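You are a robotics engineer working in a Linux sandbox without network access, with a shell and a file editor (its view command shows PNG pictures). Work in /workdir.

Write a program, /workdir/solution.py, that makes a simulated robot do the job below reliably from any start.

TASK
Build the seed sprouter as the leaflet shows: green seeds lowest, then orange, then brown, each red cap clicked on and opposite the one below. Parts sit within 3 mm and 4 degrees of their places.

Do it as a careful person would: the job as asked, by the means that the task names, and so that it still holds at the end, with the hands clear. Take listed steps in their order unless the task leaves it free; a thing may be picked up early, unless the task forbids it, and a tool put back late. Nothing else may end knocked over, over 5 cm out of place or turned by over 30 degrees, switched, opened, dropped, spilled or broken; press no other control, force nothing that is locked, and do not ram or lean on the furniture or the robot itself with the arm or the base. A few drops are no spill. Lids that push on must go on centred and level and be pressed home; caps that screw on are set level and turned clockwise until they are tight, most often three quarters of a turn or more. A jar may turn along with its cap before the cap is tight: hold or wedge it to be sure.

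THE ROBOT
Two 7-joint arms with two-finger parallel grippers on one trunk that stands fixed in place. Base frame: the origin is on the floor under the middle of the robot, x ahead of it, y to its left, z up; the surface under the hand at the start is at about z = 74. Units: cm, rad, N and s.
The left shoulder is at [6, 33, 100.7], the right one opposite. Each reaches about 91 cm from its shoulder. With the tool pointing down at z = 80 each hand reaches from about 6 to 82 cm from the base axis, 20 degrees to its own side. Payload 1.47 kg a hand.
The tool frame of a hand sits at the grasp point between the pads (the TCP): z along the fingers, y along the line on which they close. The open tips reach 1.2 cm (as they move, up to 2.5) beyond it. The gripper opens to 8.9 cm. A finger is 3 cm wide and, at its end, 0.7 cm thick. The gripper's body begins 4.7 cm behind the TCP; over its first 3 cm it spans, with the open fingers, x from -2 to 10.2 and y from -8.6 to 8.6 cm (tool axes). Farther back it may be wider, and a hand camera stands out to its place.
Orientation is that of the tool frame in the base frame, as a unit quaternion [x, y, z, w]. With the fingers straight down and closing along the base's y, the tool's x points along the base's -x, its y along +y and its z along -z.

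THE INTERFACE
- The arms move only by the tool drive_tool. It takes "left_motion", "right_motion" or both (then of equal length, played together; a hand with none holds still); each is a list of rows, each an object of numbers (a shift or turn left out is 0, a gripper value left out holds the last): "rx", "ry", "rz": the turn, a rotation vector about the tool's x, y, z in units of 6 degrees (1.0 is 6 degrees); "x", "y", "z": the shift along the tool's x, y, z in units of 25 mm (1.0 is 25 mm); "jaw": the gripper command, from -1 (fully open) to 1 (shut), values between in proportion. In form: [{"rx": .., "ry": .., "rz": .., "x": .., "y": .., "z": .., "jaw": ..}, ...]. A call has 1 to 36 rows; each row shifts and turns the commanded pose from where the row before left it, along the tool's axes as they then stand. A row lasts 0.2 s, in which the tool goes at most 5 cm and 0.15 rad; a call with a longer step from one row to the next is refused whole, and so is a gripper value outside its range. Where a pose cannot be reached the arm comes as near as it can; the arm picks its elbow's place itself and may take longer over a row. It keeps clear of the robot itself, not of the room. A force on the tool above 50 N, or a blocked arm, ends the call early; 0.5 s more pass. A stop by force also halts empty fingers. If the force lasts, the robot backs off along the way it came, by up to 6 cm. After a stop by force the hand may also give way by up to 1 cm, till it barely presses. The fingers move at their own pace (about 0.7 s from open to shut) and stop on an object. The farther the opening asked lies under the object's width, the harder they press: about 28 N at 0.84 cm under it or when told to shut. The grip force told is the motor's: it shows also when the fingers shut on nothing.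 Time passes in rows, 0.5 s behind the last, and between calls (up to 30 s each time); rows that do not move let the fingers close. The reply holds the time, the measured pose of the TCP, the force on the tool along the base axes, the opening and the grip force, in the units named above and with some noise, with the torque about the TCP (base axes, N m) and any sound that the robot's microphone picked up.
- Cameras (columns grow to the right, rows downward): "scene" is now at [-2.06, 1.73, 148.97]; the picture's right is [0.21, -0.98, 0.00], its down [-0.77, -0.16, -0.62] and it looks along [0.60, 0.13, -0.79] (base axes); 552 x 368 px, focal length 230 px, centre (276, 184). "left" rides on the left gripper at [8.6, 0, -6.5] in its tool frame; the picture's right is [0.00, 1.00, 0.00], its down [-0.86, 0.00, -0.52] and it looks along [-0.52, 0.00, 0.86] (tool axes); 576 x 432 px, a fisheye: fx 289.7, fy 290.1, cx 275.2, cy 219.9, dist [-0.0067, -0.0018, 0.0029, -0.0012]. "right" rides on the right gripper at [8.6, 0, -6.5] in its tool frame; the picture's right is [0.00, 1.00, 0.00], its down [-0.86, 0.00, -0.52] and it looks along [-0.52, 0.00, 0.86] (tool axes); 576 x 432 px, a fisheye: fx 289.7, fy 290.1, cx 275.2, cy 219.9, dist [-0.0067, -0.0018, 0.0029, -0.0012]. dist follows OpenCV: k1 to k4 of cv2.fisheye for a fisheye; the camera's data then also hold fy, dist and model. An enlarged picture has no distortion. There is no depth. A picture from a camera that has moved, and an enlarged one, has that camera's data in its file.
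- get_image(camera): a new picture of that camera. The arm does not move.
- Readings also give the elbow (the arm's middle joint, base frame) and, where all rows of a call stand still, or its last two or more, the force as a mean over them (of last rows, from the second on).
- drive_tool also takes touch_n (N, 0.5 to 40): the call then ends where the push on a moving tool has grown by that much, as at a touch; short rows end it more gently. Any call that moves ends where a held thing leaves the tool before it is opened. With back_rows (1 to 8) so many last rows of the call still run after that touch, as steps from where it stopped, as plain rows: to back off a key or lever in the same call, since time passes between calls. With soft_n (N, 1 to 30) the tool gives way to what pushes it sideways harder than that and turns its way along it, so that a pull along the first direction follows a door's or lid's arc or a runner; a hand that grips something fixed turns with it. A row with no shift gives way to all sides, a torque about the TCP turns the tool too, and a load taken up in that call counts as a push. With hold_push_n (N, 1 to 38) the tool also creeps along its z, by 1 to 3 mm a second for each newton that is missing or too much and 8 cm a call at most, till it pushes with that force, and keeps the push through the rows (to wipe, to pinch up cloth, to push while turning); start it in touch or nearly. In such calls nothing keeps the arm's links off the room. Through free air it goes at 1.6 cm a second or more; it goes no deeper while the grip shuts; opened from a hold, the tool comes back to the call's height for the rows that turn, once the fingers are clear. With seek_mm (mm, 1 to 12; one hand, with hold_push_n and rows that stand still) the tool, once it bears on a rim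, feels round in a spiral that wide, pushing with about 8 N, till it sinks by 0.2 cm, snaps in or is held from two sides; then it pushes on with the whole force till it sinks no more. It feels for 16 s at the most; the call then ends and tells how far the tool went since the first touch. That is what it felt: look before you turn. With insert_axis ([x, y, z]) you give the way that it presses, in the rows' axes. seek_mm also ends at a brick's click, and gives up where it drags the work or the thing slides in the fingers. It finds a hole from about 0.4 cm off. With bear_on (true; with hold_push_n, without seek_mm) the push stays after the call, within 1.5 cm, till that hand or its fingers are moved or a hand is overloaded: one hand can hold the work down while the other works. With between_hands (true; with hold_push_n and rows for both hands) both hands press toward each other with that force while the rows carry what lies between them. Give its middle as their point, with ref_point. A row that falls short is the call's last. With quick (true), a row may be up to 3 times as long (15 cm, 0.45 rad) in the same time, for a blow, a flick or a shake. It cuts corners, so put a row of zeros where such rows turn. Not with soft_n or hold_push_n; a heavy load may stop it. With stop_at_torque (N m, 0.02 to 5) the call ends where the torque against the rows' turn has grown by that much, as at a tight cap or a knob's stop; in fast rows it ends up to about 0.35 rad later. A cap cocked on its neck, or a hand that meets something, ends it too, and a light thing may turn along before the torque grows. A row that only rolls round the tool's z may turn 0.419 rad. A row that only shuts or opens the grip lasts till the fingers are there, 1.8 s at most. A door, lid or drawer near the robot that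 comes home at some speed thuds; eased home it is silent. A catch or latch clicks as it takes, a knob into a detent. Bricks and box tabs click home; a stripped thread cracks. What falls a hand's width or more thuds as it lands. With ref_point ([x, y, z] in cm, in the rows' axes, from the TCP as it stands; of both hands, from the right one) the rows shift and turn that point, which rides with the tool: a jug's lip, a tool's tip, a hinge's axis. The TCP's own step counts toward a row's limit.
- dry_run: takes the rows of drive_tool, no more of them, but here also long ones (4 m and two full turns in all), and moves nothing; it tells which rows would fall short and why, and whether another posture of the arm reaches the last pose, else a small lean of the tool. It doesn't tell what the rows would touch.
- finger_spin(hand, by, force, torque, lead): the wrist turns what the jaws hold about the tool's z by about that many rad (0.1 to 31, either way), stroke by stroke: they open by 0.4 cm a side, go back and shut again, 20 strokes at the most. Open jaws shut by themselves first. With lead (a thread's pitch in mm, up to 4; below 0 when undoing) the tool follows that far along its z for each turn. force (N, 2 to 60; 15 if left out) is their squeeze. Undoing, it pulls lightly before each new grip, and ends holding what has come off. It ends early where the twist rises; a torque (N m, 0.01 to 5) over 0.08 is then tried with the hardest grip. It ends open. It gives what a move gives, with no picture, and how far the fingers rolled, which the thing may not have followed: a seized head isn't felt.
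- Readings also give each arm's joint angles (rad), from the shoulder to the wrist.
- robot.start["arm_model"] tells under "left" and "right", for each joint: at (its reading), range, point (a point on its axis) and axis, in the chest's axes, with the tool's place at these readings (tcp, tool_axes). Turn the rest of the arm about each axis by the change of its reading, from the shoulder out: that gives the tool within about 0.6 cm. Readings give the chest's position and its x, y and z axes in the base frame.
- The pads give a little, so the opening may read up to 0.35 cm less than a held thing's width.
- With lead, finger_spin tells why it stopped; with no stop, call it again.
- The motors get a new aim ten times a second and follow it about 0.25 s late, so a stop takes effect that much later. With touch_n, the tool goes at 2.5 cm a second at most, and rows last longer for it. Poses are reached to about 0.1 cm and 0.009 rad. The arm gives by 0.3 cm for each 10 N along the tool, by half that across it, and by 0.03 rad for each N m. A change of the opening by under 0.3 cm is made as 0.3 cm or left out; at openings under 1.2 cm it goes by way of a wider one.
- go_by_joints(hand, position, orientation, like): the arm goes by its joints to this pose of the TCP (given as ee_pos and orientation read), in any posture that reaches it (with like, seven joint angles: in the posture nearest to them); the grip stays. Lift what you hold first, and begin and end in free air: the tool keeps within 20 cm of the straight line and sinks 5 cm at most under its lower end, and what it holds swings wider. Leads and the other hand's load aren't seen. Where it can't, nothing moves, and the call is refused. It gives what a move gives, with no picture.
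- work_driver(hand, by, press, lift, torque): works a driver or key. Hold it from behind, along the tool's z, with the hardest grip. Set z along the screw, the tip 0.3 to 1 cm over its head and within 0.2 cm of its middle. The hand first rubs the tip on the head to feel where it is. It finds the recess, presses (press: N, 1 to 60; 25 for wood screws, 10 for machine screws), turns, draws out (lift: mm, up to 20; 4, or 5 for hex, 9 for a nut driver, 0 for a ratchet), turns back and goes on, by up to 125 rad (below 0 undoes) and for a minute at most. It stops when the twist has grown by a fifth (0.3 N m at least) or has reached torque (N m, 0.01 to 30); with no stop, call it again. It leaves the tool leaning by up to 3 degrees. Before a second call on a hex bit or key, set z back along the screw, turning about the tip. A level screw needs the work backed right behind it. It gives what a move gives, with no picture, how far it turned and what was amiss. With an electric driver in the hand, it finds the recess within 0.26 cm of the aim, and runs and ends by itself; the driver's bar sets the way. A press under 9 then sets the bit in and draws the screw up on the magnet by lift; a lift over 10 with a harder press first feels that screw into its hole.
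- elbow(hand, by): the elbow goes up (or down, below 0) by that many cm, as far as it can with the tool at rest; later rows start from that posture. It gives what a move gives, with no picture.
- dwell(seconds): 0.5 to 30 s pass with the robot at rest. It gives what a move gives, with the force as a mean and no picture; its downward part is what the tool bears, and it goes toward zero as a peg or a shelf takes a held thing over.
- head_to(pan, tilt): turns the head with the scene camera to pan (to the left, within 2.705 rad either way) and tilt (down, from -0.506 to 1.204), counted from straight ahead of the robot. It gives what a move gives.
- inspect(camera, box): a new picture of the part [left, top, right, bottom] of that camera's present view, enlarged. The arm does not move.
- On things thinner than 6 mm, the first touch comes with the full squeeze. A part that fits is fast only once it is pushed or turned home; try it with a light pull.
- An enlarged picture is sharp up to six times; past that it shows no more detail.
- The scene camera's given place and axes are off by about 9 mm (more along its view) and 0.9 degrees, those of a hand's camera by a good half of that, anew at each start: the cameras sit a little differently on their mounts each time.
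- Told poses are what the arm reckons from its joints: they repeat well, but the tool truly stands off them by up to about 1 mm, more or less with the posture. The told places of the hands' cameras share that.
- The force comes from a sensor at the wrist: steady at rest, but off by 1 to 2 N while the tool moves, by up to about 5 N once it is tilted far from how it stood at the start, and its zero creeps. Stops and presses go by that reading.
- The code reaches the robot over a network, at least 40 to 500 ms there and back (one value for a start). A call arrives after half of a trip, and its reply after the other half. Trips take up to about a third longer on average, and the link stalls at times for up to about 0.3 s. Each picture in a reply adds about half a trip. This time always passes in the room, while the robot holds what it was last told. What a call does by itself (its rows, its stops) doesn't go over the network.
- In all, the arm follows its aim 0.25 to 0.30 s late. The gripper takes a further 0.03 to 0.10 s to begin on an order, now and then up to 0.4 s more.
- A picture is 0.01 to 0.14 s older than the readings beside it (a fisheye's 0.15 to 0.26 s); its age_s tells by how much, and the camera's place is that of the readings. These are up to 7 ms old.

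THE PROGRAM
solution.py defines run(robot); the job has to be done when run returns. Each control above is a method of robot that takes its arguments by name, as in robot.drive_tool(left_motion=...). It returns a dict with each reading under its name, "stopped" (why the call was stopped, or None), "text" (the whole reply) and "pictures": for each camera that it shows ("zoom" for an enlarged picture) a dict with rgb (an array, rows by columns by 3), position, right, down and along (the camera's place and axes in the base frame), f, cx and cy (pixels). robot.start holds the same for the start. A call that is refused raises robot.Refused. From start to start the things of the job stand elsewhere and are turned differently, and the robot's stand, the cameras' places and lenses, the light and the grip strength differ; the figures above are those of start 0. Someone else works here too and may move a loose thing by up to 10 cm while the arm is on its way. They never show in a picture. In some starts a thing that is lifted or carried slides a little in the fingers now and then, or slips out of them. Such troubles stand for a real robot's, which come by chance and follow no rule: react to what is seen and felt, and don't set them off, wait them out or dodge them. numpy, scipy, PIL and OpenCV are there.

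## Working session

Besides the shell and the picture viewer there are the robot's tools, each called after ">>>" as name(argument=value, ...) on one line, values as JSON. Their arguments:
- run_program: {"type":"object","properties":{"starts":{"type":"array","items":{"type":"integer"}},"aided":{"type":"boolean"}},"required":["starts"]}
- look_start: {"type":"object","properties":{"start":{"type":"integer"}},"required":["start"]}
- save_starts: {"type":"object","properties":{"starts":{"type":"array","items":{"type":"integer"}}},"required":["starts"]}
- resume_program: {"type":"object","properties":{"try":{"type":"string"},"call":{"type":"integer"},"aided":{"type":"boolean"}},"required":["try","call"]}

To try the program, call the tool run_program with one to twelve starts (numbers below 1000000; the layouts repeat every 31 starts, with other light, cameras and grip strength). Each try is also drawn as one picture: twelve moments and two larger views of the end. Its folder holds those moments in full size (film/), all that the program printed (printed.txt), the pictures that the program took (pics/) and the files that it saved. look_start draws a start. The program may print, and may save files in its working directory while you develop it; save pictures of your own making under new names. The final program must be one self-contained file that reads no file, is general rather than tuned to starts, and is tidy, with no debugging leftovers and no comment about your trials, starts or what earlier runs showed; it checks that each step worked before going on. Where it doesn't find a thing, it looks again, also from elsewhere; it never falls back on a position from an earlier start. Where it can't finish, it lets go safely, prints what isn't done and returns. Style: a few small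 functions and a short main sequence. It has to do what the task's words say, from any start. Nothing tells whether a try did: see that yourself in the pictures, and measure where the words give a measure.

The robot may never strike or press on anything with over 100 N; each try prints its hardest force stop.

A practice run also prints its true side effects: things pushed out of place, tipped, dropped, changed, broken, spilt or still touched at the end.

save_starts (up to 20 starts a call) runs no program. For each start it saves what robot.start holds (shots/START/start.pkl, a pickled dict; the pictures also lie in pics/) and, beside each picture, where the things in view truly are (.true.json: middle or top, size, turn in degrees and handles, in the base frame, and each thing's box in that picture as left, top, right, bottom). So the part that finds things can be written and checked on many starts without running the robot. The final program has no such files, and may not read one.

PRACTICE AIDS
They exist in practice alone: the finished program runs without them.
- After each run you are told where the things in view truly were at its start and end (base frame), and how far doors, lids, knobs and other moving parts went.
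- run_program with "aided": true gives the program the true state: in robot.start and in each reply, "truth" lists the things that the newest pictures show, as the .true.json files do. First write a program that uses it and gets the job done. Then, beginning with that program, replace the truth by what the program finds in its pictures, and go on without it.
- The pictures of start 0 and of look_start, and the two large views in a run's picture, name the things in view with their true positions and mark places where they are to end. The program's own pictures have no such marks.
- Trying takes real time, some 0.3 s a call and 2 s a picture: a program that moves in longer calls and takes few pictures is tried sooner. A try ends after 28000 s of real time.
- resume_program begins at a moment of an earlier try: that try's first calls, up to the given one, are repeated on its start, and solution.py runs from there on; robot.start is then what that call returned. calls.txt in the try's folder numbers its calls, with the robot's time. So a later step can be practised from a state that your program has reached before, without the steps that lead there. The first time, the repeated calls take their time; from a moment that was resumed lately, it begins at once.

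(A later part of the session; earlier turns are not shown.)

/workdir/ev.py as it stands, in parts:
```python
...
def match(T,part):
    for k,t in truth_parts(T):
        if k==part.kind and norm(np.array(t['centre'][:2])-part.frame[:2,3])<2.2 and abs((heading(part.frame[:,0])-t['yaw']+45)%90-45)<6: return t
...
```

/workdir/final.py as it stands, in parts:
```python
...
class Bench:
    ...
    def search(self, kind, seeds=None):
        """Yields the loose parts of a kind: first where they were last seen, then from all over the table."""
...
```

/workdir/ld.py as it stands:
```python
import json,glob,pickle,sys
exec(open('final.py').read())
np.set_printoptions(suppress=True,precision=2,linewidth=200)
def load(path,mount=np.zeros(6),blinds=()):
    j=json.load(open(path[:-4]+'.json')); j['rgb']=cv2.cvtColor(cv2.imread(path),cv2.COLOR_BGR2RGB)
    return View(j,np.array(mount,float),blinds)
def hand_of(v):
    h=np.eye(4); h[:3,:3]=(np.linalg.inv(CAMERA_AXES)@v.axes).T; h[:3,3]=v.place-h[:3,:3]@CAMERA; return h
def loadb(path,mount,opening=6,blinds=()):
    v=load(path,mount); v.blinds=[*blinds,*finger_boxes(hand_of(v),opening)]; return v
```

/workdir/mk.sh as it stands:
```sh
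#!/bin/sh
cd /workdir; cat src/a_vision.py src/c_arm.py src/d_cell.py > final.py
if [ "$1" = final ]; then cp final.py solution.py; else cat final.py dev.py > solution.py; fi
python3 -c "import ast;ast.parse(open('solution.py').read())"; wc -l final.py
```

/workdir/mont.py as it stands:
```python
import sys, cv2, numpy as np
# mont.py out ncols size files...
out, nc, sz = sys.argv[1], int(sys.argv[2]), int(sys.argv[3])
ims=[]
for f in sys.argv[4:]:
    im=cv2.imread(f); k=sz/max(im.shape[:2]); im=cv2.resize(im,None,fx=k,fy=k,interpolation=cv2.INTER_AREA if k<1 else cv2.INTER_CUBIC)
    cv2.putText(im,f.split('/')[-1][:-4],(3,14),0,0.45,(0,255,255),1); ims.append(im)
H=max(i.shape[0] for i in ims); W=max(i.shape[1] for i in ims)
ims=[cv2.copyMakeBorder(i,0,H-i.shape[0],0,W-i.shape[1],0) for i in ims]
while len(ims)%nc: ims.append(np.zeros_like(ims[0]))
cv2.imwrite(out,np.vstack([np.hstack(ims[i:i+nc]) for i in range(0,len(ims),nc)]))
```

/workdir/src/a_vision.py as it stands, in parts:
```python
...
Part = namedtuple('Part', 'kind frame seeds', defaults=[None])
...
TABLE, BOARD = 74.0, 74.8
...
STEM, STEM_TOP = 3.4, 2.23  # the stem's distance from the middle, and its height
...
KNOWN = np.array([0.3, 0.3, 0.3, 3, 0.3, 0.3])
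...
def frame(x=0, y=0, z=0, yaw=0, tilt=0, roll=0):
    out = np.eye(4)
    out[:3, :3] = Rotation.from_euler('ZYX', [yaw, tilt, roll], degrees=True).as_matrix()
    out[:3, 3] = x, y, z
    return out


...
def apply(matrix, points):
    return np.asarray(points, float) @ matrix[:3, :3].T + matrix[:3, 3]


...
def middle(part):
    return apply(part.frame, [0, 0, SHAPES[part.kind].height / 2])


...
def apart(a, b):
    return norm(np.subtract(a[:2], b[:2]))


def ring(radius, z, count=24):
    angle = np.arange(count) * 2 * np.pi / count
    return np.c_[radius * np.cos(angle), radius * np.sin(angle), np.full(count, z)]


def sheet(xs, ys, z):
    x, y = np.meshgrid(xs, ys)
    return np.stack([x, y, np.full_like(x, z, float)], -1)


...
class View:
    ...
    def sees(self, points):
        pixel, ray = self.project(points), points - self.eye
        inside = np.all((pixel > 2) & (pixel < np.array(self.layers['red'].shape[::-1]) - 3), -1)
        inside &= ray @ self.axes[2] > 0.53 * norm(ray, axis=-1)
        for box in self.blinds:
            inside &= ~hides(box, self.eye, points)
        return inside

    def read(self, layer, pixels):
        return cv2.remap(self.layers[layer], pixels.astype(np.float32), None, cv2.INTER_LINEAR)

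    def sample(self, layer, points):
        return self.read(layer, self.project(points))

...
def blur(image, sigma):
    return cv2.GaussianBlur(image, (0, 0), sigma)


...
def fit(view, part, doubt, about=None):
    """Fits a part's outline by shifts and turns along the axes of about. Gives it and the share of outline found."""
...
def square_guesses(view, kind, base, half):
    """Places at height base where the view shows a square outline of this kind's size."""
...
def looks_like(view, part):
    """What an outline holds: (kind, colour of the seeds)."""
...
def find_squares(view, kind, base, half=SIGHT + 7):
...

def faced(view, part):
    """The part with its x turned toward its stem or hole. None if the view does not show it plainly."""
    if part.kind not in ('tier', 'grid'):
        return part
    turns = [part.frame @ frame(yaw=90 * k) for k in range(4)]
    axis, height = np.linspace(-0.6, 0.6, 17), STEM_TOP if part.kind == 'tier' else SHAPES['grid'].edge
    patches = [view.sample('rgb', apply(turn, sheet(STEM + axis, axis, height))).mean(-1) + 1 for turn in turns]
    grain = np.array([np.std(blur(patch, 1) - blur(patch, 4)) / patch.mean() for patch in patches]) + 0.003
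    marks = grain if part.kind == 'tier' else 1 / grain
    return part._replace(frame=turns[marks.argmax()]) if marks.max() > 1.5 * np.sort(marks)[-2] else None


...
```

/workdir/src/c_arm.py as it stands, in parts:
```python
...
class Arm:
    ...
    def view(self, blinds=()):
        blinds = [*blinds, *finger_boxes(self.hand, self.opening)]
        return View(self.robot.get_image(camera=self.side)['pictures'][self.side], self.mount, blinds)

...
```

```bash
cd /workdir && grep -v -e press -e ' low ' runs/015_start14/log.txt | awk '$1>=305 && $1<=546' | cut -c1-190
```

```text
 305  < inspect = tier(59.08 8.22 88.17 | 75.3 0.1 -0.4) err[ 0.08  0.02 -0.03] 0.3 tt0
 305 > install cap None
 309   < scan [ 43.76 -35.1   75.6 ] = (right, view) c44,-35 l65,29 gb69,-27
 310  < study = cap(43.60 -35.40 74.80 | -20.1 89.1 0.0) err[-0.  -0.2 -0.1] 3.9 tt88
 310  < plan = None
 313   < scan (44, 4) = (right, view) c44,-35 l65,29 gb69,-27
 314   < plan = right grip[ -1.9   0.    2.1 180.   74.1  -0. ] goal[ 38.8   0.5  74.6 105.   13.1   0. ]
 317    fit KNOWN cap(43.54 -35.40 74.84 | -20.1 89.1 0.0) err[-0.06 -0.2  -0.06] 3.9 tt88 share 0.99 step [-0.06 -0.    0.04  0.    0.01  0.01]
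 319    < feel [ 44.3 -35.7  76.8 159.9 -15.   -0. ] = 0.07 off [-0.03  0.04] F [0.3 0.  0.4]
 323    ~ drive_tool stopped in row 23 (right hand): the held thing left the tool
 323    !! MISHAP set_down the cap slipped out of the fingers
 327  < inspect = None
 330  < scan (56, 46) = (left, view) l65,29 gb69,-27
 333  < scan (56, 16) = (left, view) c40,-5 l65,29 gb69,-27
 336   < scan [39.86 -5.29 75.6 ] = (left, view) c40,-5 l65,29 gb69,-27
 337  < study = cap(39.84 -5.17 75.61 | 55.8 180.0 0.0) err[-18.26 -10.17  -8.19] 10.8 tt0
 337  < plan = None
 340   < scan (44, 4) = (left, view) c40,-5 l65,29 gb69,-27
 342   < plan = right grip[   0.3    0.8   -0.8 -107.5   15.   180. ] goal[  36.6    0.    76.  -154.4  -16.9  104.6]
 345    fit KNOWN cap(39.81 -5.39 75.22 | -172.1 179.9 0.0) err[-18.29 -10.39  -8.58] -37.1 tt0 share 0.99 step [-0.03 -0.22 -0.39 -0.29  0.07 -0.01]
 347    < feel [ 39.6  -4.6  77.2 -75.3 -15.   -0.1] = 0.11 off [-0.03  0.03] F [ 0.7  0.7 -0.6]
 354    < feel [ 36.9  -0.4  75.5 -60.   61.   -0. ] 0.12 2.50 = 0.99 off [-0.07  0.06] F [ 1.3 -0.8  1.7]
 356  < restage = True
 360  < inspect = None
 363   < scan [35.82  1.26 75.22] = (left, view) c36,0 l65,29 gb69,-27
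 364  < study = cap(36.36 0.52 74.79 | 119.5 89.0 0.0) err[ 0.06  0.02 -0.11] 5.5 tt88
 364  < plan = None
 367   < scan (44, 4) = (left, view) c37,1 l65,29 gb69,-27
 369   < plan = right grip[  -1.9   -0.     2.1 -180.    74.    -0. ] goal[ 41.2  -4.1  74.6 120.   13.   -0. ]
 373    fit KNOWN cap(36.34 0.28 74.81 | 119.6 89.0 0.0) err[ 0.04 -0.22 -0.09] 5.6 tt88 share 0.99 step [-0.01 -0.24  0.03  0.11  0.   -0.01]
 376    < feel [ 35.9   1.   76.8 -60.4 -15.   -0. ] = -0.00 off [ 0.01 -0.01] F [ 0.6  0.4 -0.3]
 383    < feel [ 41.9  -5.4  75.5 -60.   61.   -0. ] 0.12 2.50 = 0.98 off [-0.02  0.13] F [ 1.1 -0.6  2.2]
 385  < restage = True
 389  < inspect = None
 392   < scan [41.02 -3.75 75.21] = (left, view) c41,-4 l65,29 gb69,-27
 393  < study = cap(41.21 -3.93 75.58 | 11.7 0.0 0.0) err[ 0.01 -0.03  0.38] -41.3 tt0
 394  < plan = left grip[  0.    0.    3.2 120.    0.    0. ] goal[ 60.   11.5  86.7 -44.8   0.    0. ]
 397   fit KNOWN cap(41.22 -3.95 75.25 | 87.5 0.1 0.0) err[ 0.02 -0.05  0.05] 34.5 tt0 share 0.99 step [ 0.01 -0.02 -0.33 -0.1  -0.   -0.05]
 399   < feel [ 41.2  -4.   77.2 120.3   0.    0. ] = -0.02 off [ 0.03 -0.08] F [-0.4 -0.5 -0.4]
 403   ~ drive_tool stopped in row 10 (left hand): the held thing left the tool heard: thud
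 403   !! MISHAP fit_in the cap slipped out of the fingers
 406  < inspect = None
 409  < scan (56, 46) = (left, view) l65,29 gb69,-27
 412  < scan (56, 16) = (left, view) c41,-6 l65,29 gb69,-27
 416   < scan [40.5  -6.34 75.6 ] = (right, view) c40,-7 l65,29 gb69,-27
 417  < study = None
 420  < scan (57, -12) = (right, view) c40,-7 gb69,-27 l65,29
 423  < scan (40, -22) = (right, view) c40,-7 gb69,-27 l65,29
 427  < scan (38, 8) = (left, view) c40,-7 gb69,-27 l65,29
 430  < scan (38, 38) = (left, view) c40,-7 gb69,-27 l65,29
 434  < scan (70, -28) = (right, view) gb69,-27 c40,-7 l65,29
 437  < scan (72, 0) = (right, view) c92,-4 gb69,-27 c40,-7 l65,29
 441   < scan [91.73 -3.57 75.6 ] = (right, view) c89,-5 gb69,-27 c40,-7 l65,29
 442  < study = None
 446  < scan (70, 30) = (left, view) l65,29 c89,-5 gb69,-27 c40,-7
 449   < scan [88.59 -4.7  75.6 ] = (left, view) c92,-9 c103,17 l65,29 gb69,-27 c40,-7
 452   < scan [91.65 -8.82 75.6 ] = (left, view) c95,-8 c89,-3 c103,17 l65,29 gb69,-27 c40,-7
 453  < study = cap(94.45 -8.18 76.42 | 60.0 1.5 0.0) err[ 36.35 -13.18  -7.38] 15.0 tt0
 453  < plan = None
 456   < scan (44, 4) = (left, view) c40,-7 c95,-8 c89,-3 c103,17 l65,29 gb69,-27
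 456  < restage = False
 459  < scan (66, 60) = (left, view) c40,-7 c95,-8 c89,-3 c103,17 l65,29 gb69,-27
 462   < scan [89.36 -2.54 75.6 ] = (left, view) c91,-11 c102,14 c40,-7 c103,17 l65,29 gb69,-27
 465   < scan [ 90.82 -10.63  75.6 ] = (left, view) c96,-7 c90,-2 c102,14 c40,-7 c103,17 l65,29 gb69,-27
 468   < scan [95.77 -7.09 75.6 ] = (left, view) c92,-9 c87,-3 c103,15 c102,14 c40,-7 l65,29 gb69,-27
 468  < study = None
 471   < scan [95.1  -8.41 75.6 ] = (left, view) c92,-9 c88,-3 c103,17 c102,14 c40,-7 l65,29 gb69,-27
 472  < study = None
 475   < scan [102.99  16.83  75.6 ] = (left, view) c88,18 c92,-9 c88,-3 c40,-7 l65,29 gb69,-27
 475  < study = None
 478  < scan (46, 66) = (left, view) gb55,81 c88,18 c92,-9 c88,-3 c40,-7 l65,29 gb69,-27
 481   < scan [87.98 18.32 75.6 ] = (left, view) c91,19 gb55,81 c92,-9 c88,-3 c40,-7 l65,29 gb69,-27
 482  < study = None
 485   < scan [92.21 -8.61 75.6 ] = (left, view) c95,-9 c89,-3 c91,19 gb55,81 c40,-7 l65,29 gb69,-27
 486  < study = cap(94.08 -8.36 76.26 | 65.9 1.8 0.0) err[ 35.98 -13.36  -7.54] 20.9 tt0
 486  < plan = None
 489   < scan (44, 4) = (left, view) c40,-7 c95,-9 c89,-3 c91,19 gb55,81 l65,29 gb69,-27
 489  < restage = False
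 493  < scan (54, -34) = (right, view) gb69,-27 c40,-7 c95,-9 c89,-3 c91,19 gb55,81 l65,29
 497   < scan [90.74 18.7  75.6 ] = (left, view) c88,18 gb69,-27 c40,-7 c95,-9 c89,-3 gb55,81 l65,29
 498  < study = None
 501  < inspect = None
 505   < scan [40.12 -6.83 75.6 ] = (right, view) c40,-7 c88,18 gb69,-27 c95,-9 c89,-3 gb55,81 l65,29
 506  < study = cap(39.74 -7.28 75.59 | 107.9 180.0 0.0) err[-0.36 -0.58  0.29] -42.1 tt153
 506  < plan = None
 509   < scan (44, 4) = (right, view) c40,-7 c88,18 gb69,-27 c95,-9 c89,-3 gb55,81 l65,29
 510   < plan = right grip[   0.1    0.8   -0.8  -99.6   15.  -180. ] goal[  41.9   -2.6   76.  -152.3   -9.3  104.2]
 513    fit KNOWN cap(40.01 -6.71 75.53 | 73.6 179.9 0.0) err[-0.09 -0.01  0.23] 13.6 tt153 share 0.25 step [ 0.27  0.57 -0.06 -0.04 -0.02  0.03]
 513    !! MISHAP take the cap is no longer where it was seen
 517  < inspect = None
 521   < scan [40.   -6.88 75.6 ] = (right, view) c40,-7 c88,18 gb69,-27 c95,-9 c89,-3 gb55,81 l65,29
 522  < study = cap(39.72 -7.24 75.60 | 107.1 180.0 0.0) err[-0.38 -0.54  0.3 ] -42.9 tt153
 522  < plan = None
 525   < scan (44, 4) = (right, view) c40,-7 c88,18 gb69,-27 c95,-9 c89,-3 gb55,81 l65,29
 526   < plan = right grip[   0.2    0.8   -0.8 -105.4   15.  -180. ] goal[  39.4   -0.1   76.  -153.8  -15.   104.5]
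 529    fit KNOWN cap(40.03 -6.70 75.59 | 63.8 179.9 0.0) err[-0.07 -0.    0.29] 3.8 tt153 share 0.24 step [ 0.3   0.54 -0.01 -0.03 -0.03  0.03]
 529    !! MISHAP take the cap is no longer where it was seen
 533  < inspect = None
 537   < scan [40.02 -6.87 75.6 ] = (right, view) c40,-7 c88,18 gb69,-27 c95,-9 c89,-3 gb55,81 l65,29
 538  < study = cap(39.72 -7.23 75.60 | 104.5 180.0 0.0) err[-0.38 -0.53  0.3 ] 44.5 tt153
 538  < plan = None
 541   < scan (44, 4) = (right, view) c40,-7 c88,18 gb69,-27 c95,-9 c89,-3 gb55,81 l65,29
 542   < plan = right grip[   0.2    0.8   -0.8 -103.9   15.   180. ] goal[  39.2    2.4   76.  -153.4  -13.5  104.4]
 545    fit KNOWN cap(40.05 -6.69 75.59 | 84.3 179.9 0.0) err[-0.05  0.01  0.29] 24.3 tt153 share 0.28 step [ 0.33  0.54 -0.01  0.02 -0.01  0.02]
 545    !! MISHAP take the cap is no longer where it was seen
```

```bash
cd /workdir && ls runs/015_start14/pics/*zoom*.png | tail -22 | tr '\n' ' '; cat vz.py; ls runs/015_start14/fit05*; python3 mont.py a.png 4 300 $(ls runs/015_start14/pics/*zoom*.png | tail -24 | head -8)
```

```text
runs/015_start14/pics/584_zoom.png runs/015_start14/pics/593_zoom.png runs/015_start14/pics/600_zoom.png runs/015_start14/pics/610_zoom.png runs/015_start14/pics/617_zoom.png runs/015_start14/pics/626_zoom.png runs/015_start14/pics/632_zoom.png runs/015_start14/pics/645_zoom.png runs/015_start14/pics/652_zoom.png runs/015_start14/pics/656_zoom.png runs/015_start14/pics/689_zoom.png runs/015_start14/pics/701_zoom.png runs/015_start14/pics/723_zoom.png runs/015_start14/pics/731_zoom.png runs/015_start14/pics/740_zoom.png runs/015_start14/pics/747_zoom.png runs/015_start14/pics/756_zoom.png runs/015_start14/pics/763_zoom.png runs/015_start14/pics/773_zoom.png runs/015_start14/pics/780_zoom.png runs/015_start14/pics/789_zoom.png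 runs/015_start14/pics/796_zoom.png import sys,pickle
exec(open('final.py').read())
def show(f,size=480):
    pic,mount,blinds,part,doubt,about=pickle.load(open(f,'rb')); v=View(pic,mount,blinds); part=Part(*part)
    p,share=fit(v,part,doubt,about); im=cv2.cvtColor(pic['rgb'],cv2.COLOR_RGB2BGR); k=size/im.shape[1]; im=cv2.resize(im,None,fx=k,fy=k,interpolation=cv2.INTER_CUBIC)
    if part.kind=='cap':
        model=np.vstack([ring(r,z,36) for r,z in CAP_PROFILE])
        for q,c in((part,(255,128,0)),(p,(0,255,255))):
            cv2.polylines(im,[cv2.convexHull(((v.project(apply(q.frame,model))+.5)*k).astype(np.int32))],1,c,1)
    else:
        e=trace(v,p,0.02)
        for u in e[1]: cv2.circle(im,tuple(((u+.5)*k).astype(int)),1,(0,0,255),-1)
        for q,c in((part,(255,128,0)),(p,(0,255,255))):
            for j in range(4):
                sh=SHAPES[p.kind]; side=q.frame@frame(yaw=90*j); h=sh.skirt if apply(inv(side),v.eye)[0]>sh.size/2 else sh.edge
                for u in v.project(apply(side,sheet([sh.size/2],np.linspace(-.5,.5,7)*sh.size,h)[:,0])): cv2.circle(im,tuple(((u+.5)*k).astype(int)),2,c,1)
    cv2.putText(im,f.split('/')[-2][-7:]+f.split('/')[-1][3:-4]+f' {share:.2f}',(3,14),0,0.5,(0,255,255),1)
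    return cv2.copyMakeBorder(im,0,size-im.shape[0],0,0,0)
if __name__=='__main__':
    n,size=int(sys.argv[1]),int(sys.argv[2]); ims=[show(f,size) for f in sys.argv[3:]]
    while len(ims)%n: ims.append(ims[0]*0)
    cv2.imwrite('a.png',np.vstack([np.hstack(ims[i:i+n]) for i in range(0,len(ims),n)]))
runs/015_start14/fit0513_cap_K.pkl
runs/015_start14/fit0529_cap_K.pkl
runs/015_start14/fit0545_cap_K.pkl
runs/015_start14/fit0561_cap_K.pkl
```

View /workdir/a.png

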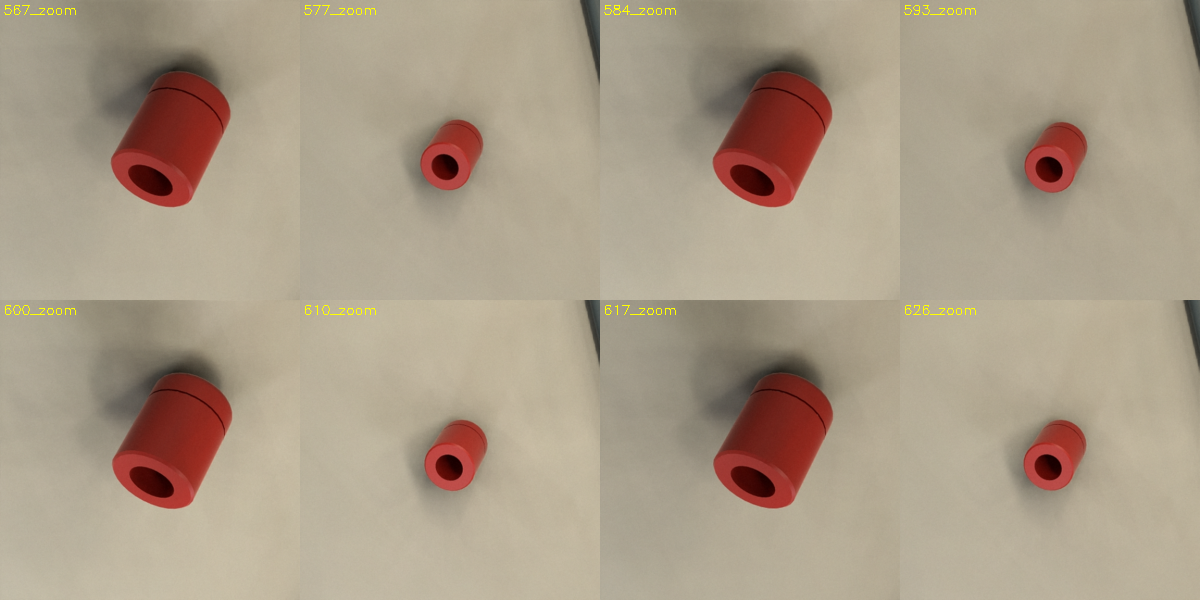

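```bash
cd /workdir && grep -v -e press -e ' low ' runs/015_start12/log.txt | awk '($1>=56 && $1<=94)||($1>=498 && $1<=706)' | cut -c1-150 | grep -v 'scan ('; grep -h ' low ' runs/015_*/log.txt | awk '{print $3}' | sort | uniq -c
```

```text
  56  < scan [57.39 12.93 76.19] = (left, view) c44,-8 t47,28 gg53,-4 l65,32 b57,13 t65,50 t48,45 c48,-24 c59,-16 gb73,-21 go71,-2
  56 < study = bowl(57.41 12.91 76.17 | -0.0 0.2 -0.0) err[-0.09 -0.09 -0.03] -0.0 tt0
  56 > install tier None
  59   < scan [47.06 28.3  77.09] = (left, view) t47,28 l65,32 c44,-8 gg53,-4 t65,50 t48,45 c48,-24 c59,-16 gb73,-21 go71,-2
  59  < study = tier(47.01 28.20 77.09 | -24.6 -0.1 0.1) err[-0.09 -0.1  -0.01] -0.6 tt0
  60  < plan = left grip[  5.9   0.    5.  -90.    0.    0. ] goal[ 57.4  12.9  77.8 -90.    0.    0. ]
  63   fit KNOWN tier(46.94 28.22 77.16 | -24.6 -0.1 0.1) err[-0.16 -0.08  0.06] -0.6 tt0 share 0.83 step [-0.07  0.02  0.07 -0.    0.03  0.05]
  65   < feel [  52.3   25.8   79.9 -114.6    0.1    0.1] = 0.00 off [-0.02  0.04] F [ 0.  -0.4  0.3]
  68   ~ drive_tool stopped in row 9 (left hand): the held thing left the tool
  68   !! MISHAP take the tier slipped out of the fingers
  71  < inspect = None
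  74   < scan [47.71 45.   77.03] = (left, view) t48,45 t49,27 t65,50 l65,32 c44,-8 gg53,-4 c48,-24 c59,-16 gb73,-21 go71,-2
  74  < study = tier(47.85 44.99 77.12 | -81.9 -0.3 0.1) err[-0.05 -0.21  0.02] 0.1 tt0
  75  < plan = left grip[  5.9   0.    5.  -90.    0.    0. ] goal[ 57.4  12.9  77.8 -90.    0.    0. ]
  78   fit KNOWN tier(47.80 45.06 77.17 | -82.0 -0.2 0.2) err[-0.1  -0.14  0.07] 0.0 tt0 share 0.90 step [-0.06  0.07  0.04 -0.11 -0.12  0.12]
  80   < feel [  48.6   39.3   79.9 -172.     0.2    0.2] = 0.06 off [ 0.04 -0.03] F [-0.6 -0.4  0.3]
  85   fit HELD tier(45.95 18.72 88.98 | -90.2 -0.2 -0.4) err[-0.15 -0.08  0.08] -0.2 tt0 share 0.65 step [-0.04  0.02  0.   -0.14 -0.28 -0.09]
  85   fit HELD tier(45.93 18.74 88.90 | -90.2 0.6 -0.4) err[-0.17 -0.06  0.  ] -0.2 tt0 share 0.65 step [-0.01  0.02  0.36 -0.18 -0.24 -0.82]
  85   fit HELD tier(45.91 18.74 87.96 | -90.0 -0.3 -0.2) err[-0.19 -0.06 -0.94] -0.0 tt0 share 0.00 step [-0.  0.  0. -0.  0. -0.]
  85   fit HELD tier(45.91 18.74 87.46 | -90.0 -0.3 -0.2) err[-0.19 -0.06 -1.44] -0.0 tt0 share 0.00 step [-0. -0. -0. -0.  0. -0.]
  85   fit KNOWN bowl(57.46 12.94 76.23 | -0.2 -0.0 0.0) err[-0.04 -0.06  0.03] -0.2 tt0 share 0.99 step [ 0.04  0.01  0.04 -0.16 -0.    0.  ]
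  88   hook None off [ 0.05 -0.06  0.12] F [ 0.4 -1.   0. ]
  89   < feel [ 57.3   7.1  82.4 180.    0.3  -0.2] 0.14 = 0.53 off [ 0.04 -0.04] F [-0.5 -0.3  0.5]
  94  < inspect = tier(57.52 12.84 80.19 | -90.0 -0.1 -0.0) err[-0.08 -0.06 -0.01] -0.0 tt0
  94 > install cap None
 498  < inspect = cap(57.31 9.58 87.82 | 91.5 4.7 0.0) err[-0.19 -0.12  0.02] -14.5 tt0
 498 > install grid brown
 502   < scan [ 72.87 -20.77  76.12] = (right, view) gb73,-21 l65,32
 502  < study = None
 548  < inspect = None
 552   < scan [ 72.85 -20.76  76.18] = (right, view) gb73,-21 l65,32
 552  < study = None
 592   ~ joints [0.188, -0.723, -0.44, 2.381, -0.284, 1.438, -1.161]
 599  < inspect = None
 603   < scan [ 72.86 -20.76  76.2 ] = (right, view) gb73,-21 l65,32
 603  < study = None
 649  < inspect = None
 653   < scan [ 72.85 -20.76  76.22] = (right, view) gb73,-21 l65,32
 653  < study = grid:brown(72.90 -20.80 76.07 | 37.9 0.3 0.2) err[-0.1   0.2  -0.03] -0.1 tt0
 653  < plan = None
 657   < plan = right grip[  0.    0.    3.3 -90.    0.    0. ] goal[33.1  5.7 74.4 37.9  0.3  0.2]
 660    fit KNOWN grid:brown(72.92 -20.78 76.09 | 38.0 0.3 0.1) err[-0.08  0.22 -0.01] -0.0 tt0 share 1.00 step [ 0.02  0.02  0.03  0.02 -0.09 -0.17]
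 662    < feel [ 72.9 -20.8  78.1 -52.    0.1  -0.3] = 0.02 off [ 0.01 -0.03] F [-0.8  1.   0.6]
 669    < feel [ 33.1   5.7  76.2 -52.1   0.2  -0.3] 0.12 2.50 = 1.06 off [-0.01 -0.04] F [-1.   0.9  0.2]
 671  < restage = True
 675  < inspect = None
 678   < scan [33.06  5.69 75.25] = (left, view) gb34,6 l65,32
 678  < study = grid:brown(33.56 5.68 75.26 | 37.7 0.2 0.1) err[-0.04 -0.12 -0.04] -0.3 tt0
 679  < plan = left grip[-0.  -0.   3.3 -0.   0.   0. ] goal[ 57.4  13.1  86.6 -90.    0.    0. ]
 682   fit KNOWN grid:brown(33.57 5.80 75.32 | 37.8 0.3 0.0) err[-0.03  0.    0.02] -0.2 tt0 share 1.00 step [ 0.02  0.12  0.07  0.06  0.   -0.05]
 684   < feel [33.6  5.8 77.3 37.8  0.3  0. ] = 0.02 off [0.03 0.01] F [ 0.3 -0.8  1. ]
 690   fit HELD grid:brown(57.50 1.18 101.20 | -89.3 0.7 1.4) err[ 0.1  -0.22 -0.4 ] 0.7 tt0 share 0.70 step [ 0.33  0.16 -0.44  0.36  0.67  1.38]
 690   fit KNOWN tier(57.39 13.10 88.24 | -89.9 0.0 -0.0) err[-0.11  0.    0.04] 0.1 tt0 share 1.00 step [0.01 0.03 0.06 0.11 0.01 0.01]
 694   < feel [ 57.3  13.4  90.  -90.6  -0.6  -1.4] 0.14 = 3.83 off [-0.03 -0.03] F [ 0.2 -0.8  1.6]
 697   fit HELD grid:brown(57.36 1.37 101.75 | -87.8 2.1 -0.2) err[-0.04 -0.13  0.15] 0.2 tt2 share 0.64 step [ 0.17 -0.01 -0.    2.    2.32 -0.26]
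 697   fit KNOWN tier(57.40 13.12 88.24 | -89.9 0.0 -0.0) err[-0.1   0.02  0.04] 0.1 tt0 share 0.99 step [ 0.01  0.02 -0.   -0.03  0.01  0.01]
 701   < feel [ 57.4  13.3  89.5 -92.3  -2.2   0.3] 0.14 = 0.46 off [0.02 0.12] F [ 0.1 -0.8  1.5]
 706  < inspect = grid:brown(57.39 13.19 87.85 | 0.1 -0.0 -0.1) err[-0.11 -0.11 -0.05] 0.1 tt0
 706 > install lid None
     20 right
```

```bash
cd /workdir && grep calibrate runs/015_start12/log.txt; grep -h ' low ' runs/015_*/log.txt | cut -c1-120 | sort -k6 -n | head -5; cat > t7.py <<'E'
exec(open('ld.py').read())
import re
m=[float(x) for x in re.search(r'calibrate right.*\[([^\]]+)\]\s*$',open('runs/015_start12/log.txt').read(),re.M).group(1).split()]
for f in sorted(glob.glob('runs/015_start12/pics/*_right.png')):
    v=loadb(f,m)
    if apart(v.eye,[72.87,-20.77])<3 and int(f.split('/')[-1][:3])>500:
        part=find_squares(v,'grid',BOARD,15)[0]
        turns = [part.frame @ frame(yaw=90 * k) for k in range(4)]
        axis, height = np.linspace(-0.6, 0.6, 17), 0.3
        patches = [v.sample('rgb', apply(turn, sheet(STEM + axis, axis, height))).mean(-1) + 1 for turn in turns]
        grain = np.array([np.std(blur(patch, 1) - blur(patch, 4)) / patch.mean() for patch in patches]) + 0.003
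        print(f,v.eye,grain*100,[round(p.mean()) for p in patches]); last=v,part
v,part=last
ax=np.arange(-6,6,.02)
cv2.imwrite('a.png',v.sample('rgb',apply(part.frame,sheet(ax,ax,0.3)))[...,::-1])
E
python3 t7.py
```

```text
  25 < calibrate right [6] = None [-0.19  0.61 -0.1   0.14 -0.25 -0.31]
  47 < calibrate left [6] = None [-0.12  0.4   0.16  0.45  0.18  0.17]
 382     low right [ 46.29 -28.    87.83] [25.89, -54.91, 97.59] [2.14, -1.621, -1.887, 2.117, -0.665, 0.911, -1.492]
 383     low right [ 46.29 -28.    87.83] [25.89, -54.91, 97.59] [2.14, -1.621, -1.887, 2.117, -0.665, 0.911, -1.492]
 384    low right [ 46.29 -28.    87.83] [25.89, -54.91, 97.59] [2.14, -1.621, -1.887, 2.117, -0.665, 0.911, -1.492]
 100     low right [ 44.19 -26.11  87.56] [25.81, -54.8, 96.2] [2.138, -1.672, -1.883, 2.183, -0.768, 0.869, -1.391]
 101     low right [ 44.19 -26.11  87.56] [25.81, -54.8, 96.2] [2.138, -1.672, -1.883, 2.183, -0.768, 0.869, -1.391]
runs/015_start12/pics/555_right.png [ 72.21 -20.68 106.06] [ 7.9   9.79 11.68 11.37] [51, 124, 109, 105]
runs/015_start12/pics/608_right.png [ 72.15 -20.69 105.99] [ 7.6   9.98 11.11 11.38] [51, 126, 109, 104]
runs/015_start12/pics/660_right.png [ 72.08 -20.67 106.11] [ 7.91  9.8  10.91 11.19] [56, 138, 121, 117]
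runs/015_start12/pics/712_right.png [ 72.15 -20.75 105.99] [ 7.24 10.95 11.25 11.21] [54, 135, 114, 110][ WARN:0@2.621] global loadsave.cpp:1063 imwrite_ Unsupported depth image for selected encoder is fallbacked to CV_8U.
```

View /workdir/a.png

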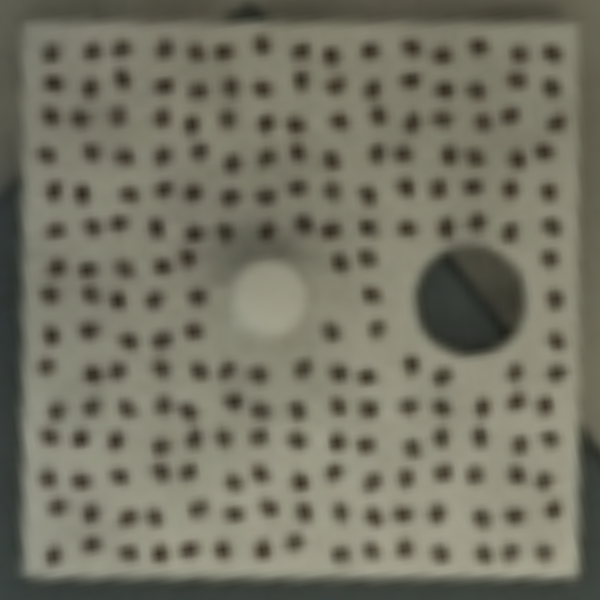

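```bash
cd /workdir && cat > ds.py <<'E'
exec(open('ld.py').read())
import re,time
from multiprocessing import Pool
KIND={'drip bowl':'bowl','sprouting tier':'tier','sprouter lid':'lid','bean seed grid':'grid','lentil seed grid':'grid','radish seed grid':'grid','siphon cap':'cap'}
LAY={}
for l in open('lay.txt'):
    if l.startswith('start'): cur=LAY.setdefault(int(l.split()[1]),[]); continue
    m=re.match(r'\s+([a-z ]+) \[([^\]]+)\] \[[^\]]+\] (\S+)',l)
    if m and m.group(1) in KIND: cur.append((KIND[m.group(1)],np.array(eval(m.group(2))),float(m.group(3)),m.group(1)))
RUNS=[d for d in sorted(glob.glob('runs/01[1245]_start*'))]
def mounts(d):
    t=open(d+'/log.txt').read()
    return {s:[float(x) for x in re.search(r'calibrate %s.*\[([^\]]+)\]\s*$'%s,t,re.M).group(1).split()] for s in('left','right')}
def pics(d):
    ms=mounts(d)
    for f in sorted(glob.glob(d+'/pics/*_left.json')+glob.glob(d+'/pics/*_right.json'),key=lambda f:int(f.split('/')[-1].split('_')[0])):
        n,side=f.split('/')[-1][:-5].split('_')
        if int(n)>0: yield int(n),np.array(json.load(open(f))['position']),f[:-5]+'.png',ms[side]
def layout(d): return LAY[int(d.split('start')[1])%31]
E
cat > e9.py <<'E'
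exec(open('ds.py').read())
def spots(patch,s):
    (yy, yx), (xy, xx) = map(np.gradient, np.gradient(blur(patch, s)))
    return np.sqrt(np.maximum(xx * yy - xy * yx, 0)).mean()
def work(d):
    out=[]
    for n,eye,f,m in pics(d):
        if eye[2]<100: continue
        for k,c,yaw,name in layout(d):
            if k in('grid','tier') and apart(c,eye)<5:
                v=loadb(f,m,3); p,sh=fit(v,Part(k,frame(c[0],c[1],74.8,yaw)),KNOWN)
                if sh<0.75 or looks_like(v,p)[0]!=k: continue
                turns = [p.frame @ frame(yaw=90 * j) for j in range(4)]
                axis=np.linspace(-0.6, 0.6, 17); h=STEM_TOP if k=='tier' else 0.3
                out.append((d,n,name,[v.sample('rgb', apply(t, sheet(STEM + axis, axis, h))).mean(-1) + 1 for t in turns]))
    return out
if __name__=='__main__':
    r=sum(Pool(2).map(work,RUNS),[]); pickle.dump(r,open('e9.pkl','wb')); print(len(r))
E
OMP_NUM_THREADS=1 python3 e9.py; cat > e9b.py <<'E'
exec(open('e9.py').read().split("if __name__")[0])
r=pickle.load(open('e9.pkl','rb'))
def old(ps): return np.array([np.std(blur(p, 1) - blur(p, 4)) / p.mean() for p in ps]) + 0.003
ms={'old':old,'common':lambda ps:np.array([np.std(blur(p, 1) - blur(p, 4)) for p in ps])/np.mean(ps)+0.003}
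for s in (1.5,2,3): ms[f'det{s}']=lambda ps,s=s:np.array([spots(p,s) for p in ps])/np.mean(ps)+0.0001
for kind in ('grid','tier'):
  for name,fn in ms.items():
    ra=[]
    for d,n,nm,ps in r:
        if kind in nm:
            g=fn(ps); g=1/g if kind=='grid' else g
            ra.append(g[0]/g[1:].max())
    print(kind,name,len(ra),np.sort(ra)[:8],np.median(ra))
E
python3 e9b.py
```

```text
216
grid old 111 [1.23 1.23 1.3  1.32 1.42 1.47 1.51 1.52] 4.132441
grid common 111 [2.85 2.89 2.96 2.96 2.97 3.05 3.1  3.12] 7.328365
grid det1.5 111 [3.27 3.43 3.45 3.62 3.65 3.82 3.95 4.06] 9.780483
grid det2 111 [3.03 3.17 3.21 3.34 3.36 3.54 3.68 3.8 ] 8.582545
grid det3 111 [2.01 2.07 2.08 2.1  2.18 2.22 2.35 2.48] 5.064639
tier old 105 [4.48 4.68 4.68 4.93 4.94 5.22 5.23 5.31] 7.6643267
tier common 105 [3.49 3.56 3.65 4.08 4.28 4.28 4.4  4.4 ] 6.2602305
tier det1.5 105 [3.8  3.86 4.11 4.13 4.17 4.32 4.49 4.66] 6.4929385
tier det2 105 [3.3  3.34 3.44 3.44 3.5  3.52 3.75 3.78] 5.9321084
tier det3 105 [1.63 1.73 1.91 1.92 2.03 2.04 2.11 2.13] 3.5392303
```

```bash
cd /workdir && python3 - <<'E'
def sub(path, old, new):
    s=open(path).read()
    assert s.count(old)==1,(path,old,s.count(old))
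    open(path,'w').write(s.replace(old,new))
A='src/a_vision.py'
sub(A,'''def faced(view, part):''','''def spottiness(patch):
    """How strongly a patch shows round spots; straight edges do not count."""
    (yy, yx), (xy, xx) = map(np.gradient, np.gradient(blur(patch, 1.5)))
    return np.sqrt(np.maximum(xx * yy - xy * yx, 0)).mean()


def faced(view, part):''')
sub(A,'''    patches = [view.sample('rgb', apply(turn, sheet(STEM + axis, axis, height))).mean(-1) + 1 for turn in turns]
    grain = np.array([np.std(blur(patch, 1) - blur(patch, 4)) / patch.mean() for patch in patches]) + 0.003
    marks = grain if part.kind == 'tier' else 1 / grain
''','''    patches = [view.sample('rgb', apply(turn, sheet(STEM + axis, axis, height))).mean(-1) for turn in turns]
    spots = np.array([spottiness(patch) for patch in patches]) + 0.01
    marks = spots if part.kind == 'tier' else 1 / spots
''')
E
./mk.sh; cat > e10.py <<'E'
exec(open('ds.py').read())
def work(d):
    out=[]; k,c,yaw,name=[t for t in layout(d) if t[0]=='bowl'][0]
    for n,eye,f,m in pics(d):
        if n>115 or apart(c,eye)>22 or eye[2]<100: continue
        v=loadb(f,m,6); p,sh=fit(v,Part(k,frame(c[0],c[1],74,yaw)),KNOWN)
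        if sh<0.6 or looks_like(v,p)[0]!=k: continue
        res=[]; w=v.layers['white']
        for size in (0,5,9):
            v.layers['white']=cv2.morphologyEx(blur(w,.7),cv2.MORPH_TOPHAT,np.ones((size,size))) if size else w
            gs=square_guesses(v,'bowl',74,30); v.layers['white']=w
            res.append(next((i for i,g in enumerate(gs) if apart(middle(g),c)<0.9),-1))
        out.append((d[5:],n,round(apart(c,eye)),round(v.sees(c+ring(6.5,2)).mean(),2),res))
    return out
if __name__=='__main__':
    r=sum(Pool(2).map(work,RUNS),[]); print(len(r))
    a=np.array([x[-1] for x in r]); print((a<0).sum(0),(a==0).sum(0))
    for x in r:
        if min(x[-1])<0: print(x)
E
OMP_NUM_THREADS=1 python3 e10.py
```

```text
1015 final.py
53
[3 0 0] [44 48 46]
('014_start5', 13, 14, np.float64(0.67), [-1, 1, 3])
('015_start9', 71, 6, np.float64(0.88), [-1, 0, 0])
('015_start9', 103, 17, np.float64(0.67), [-1, 1, 2])
```

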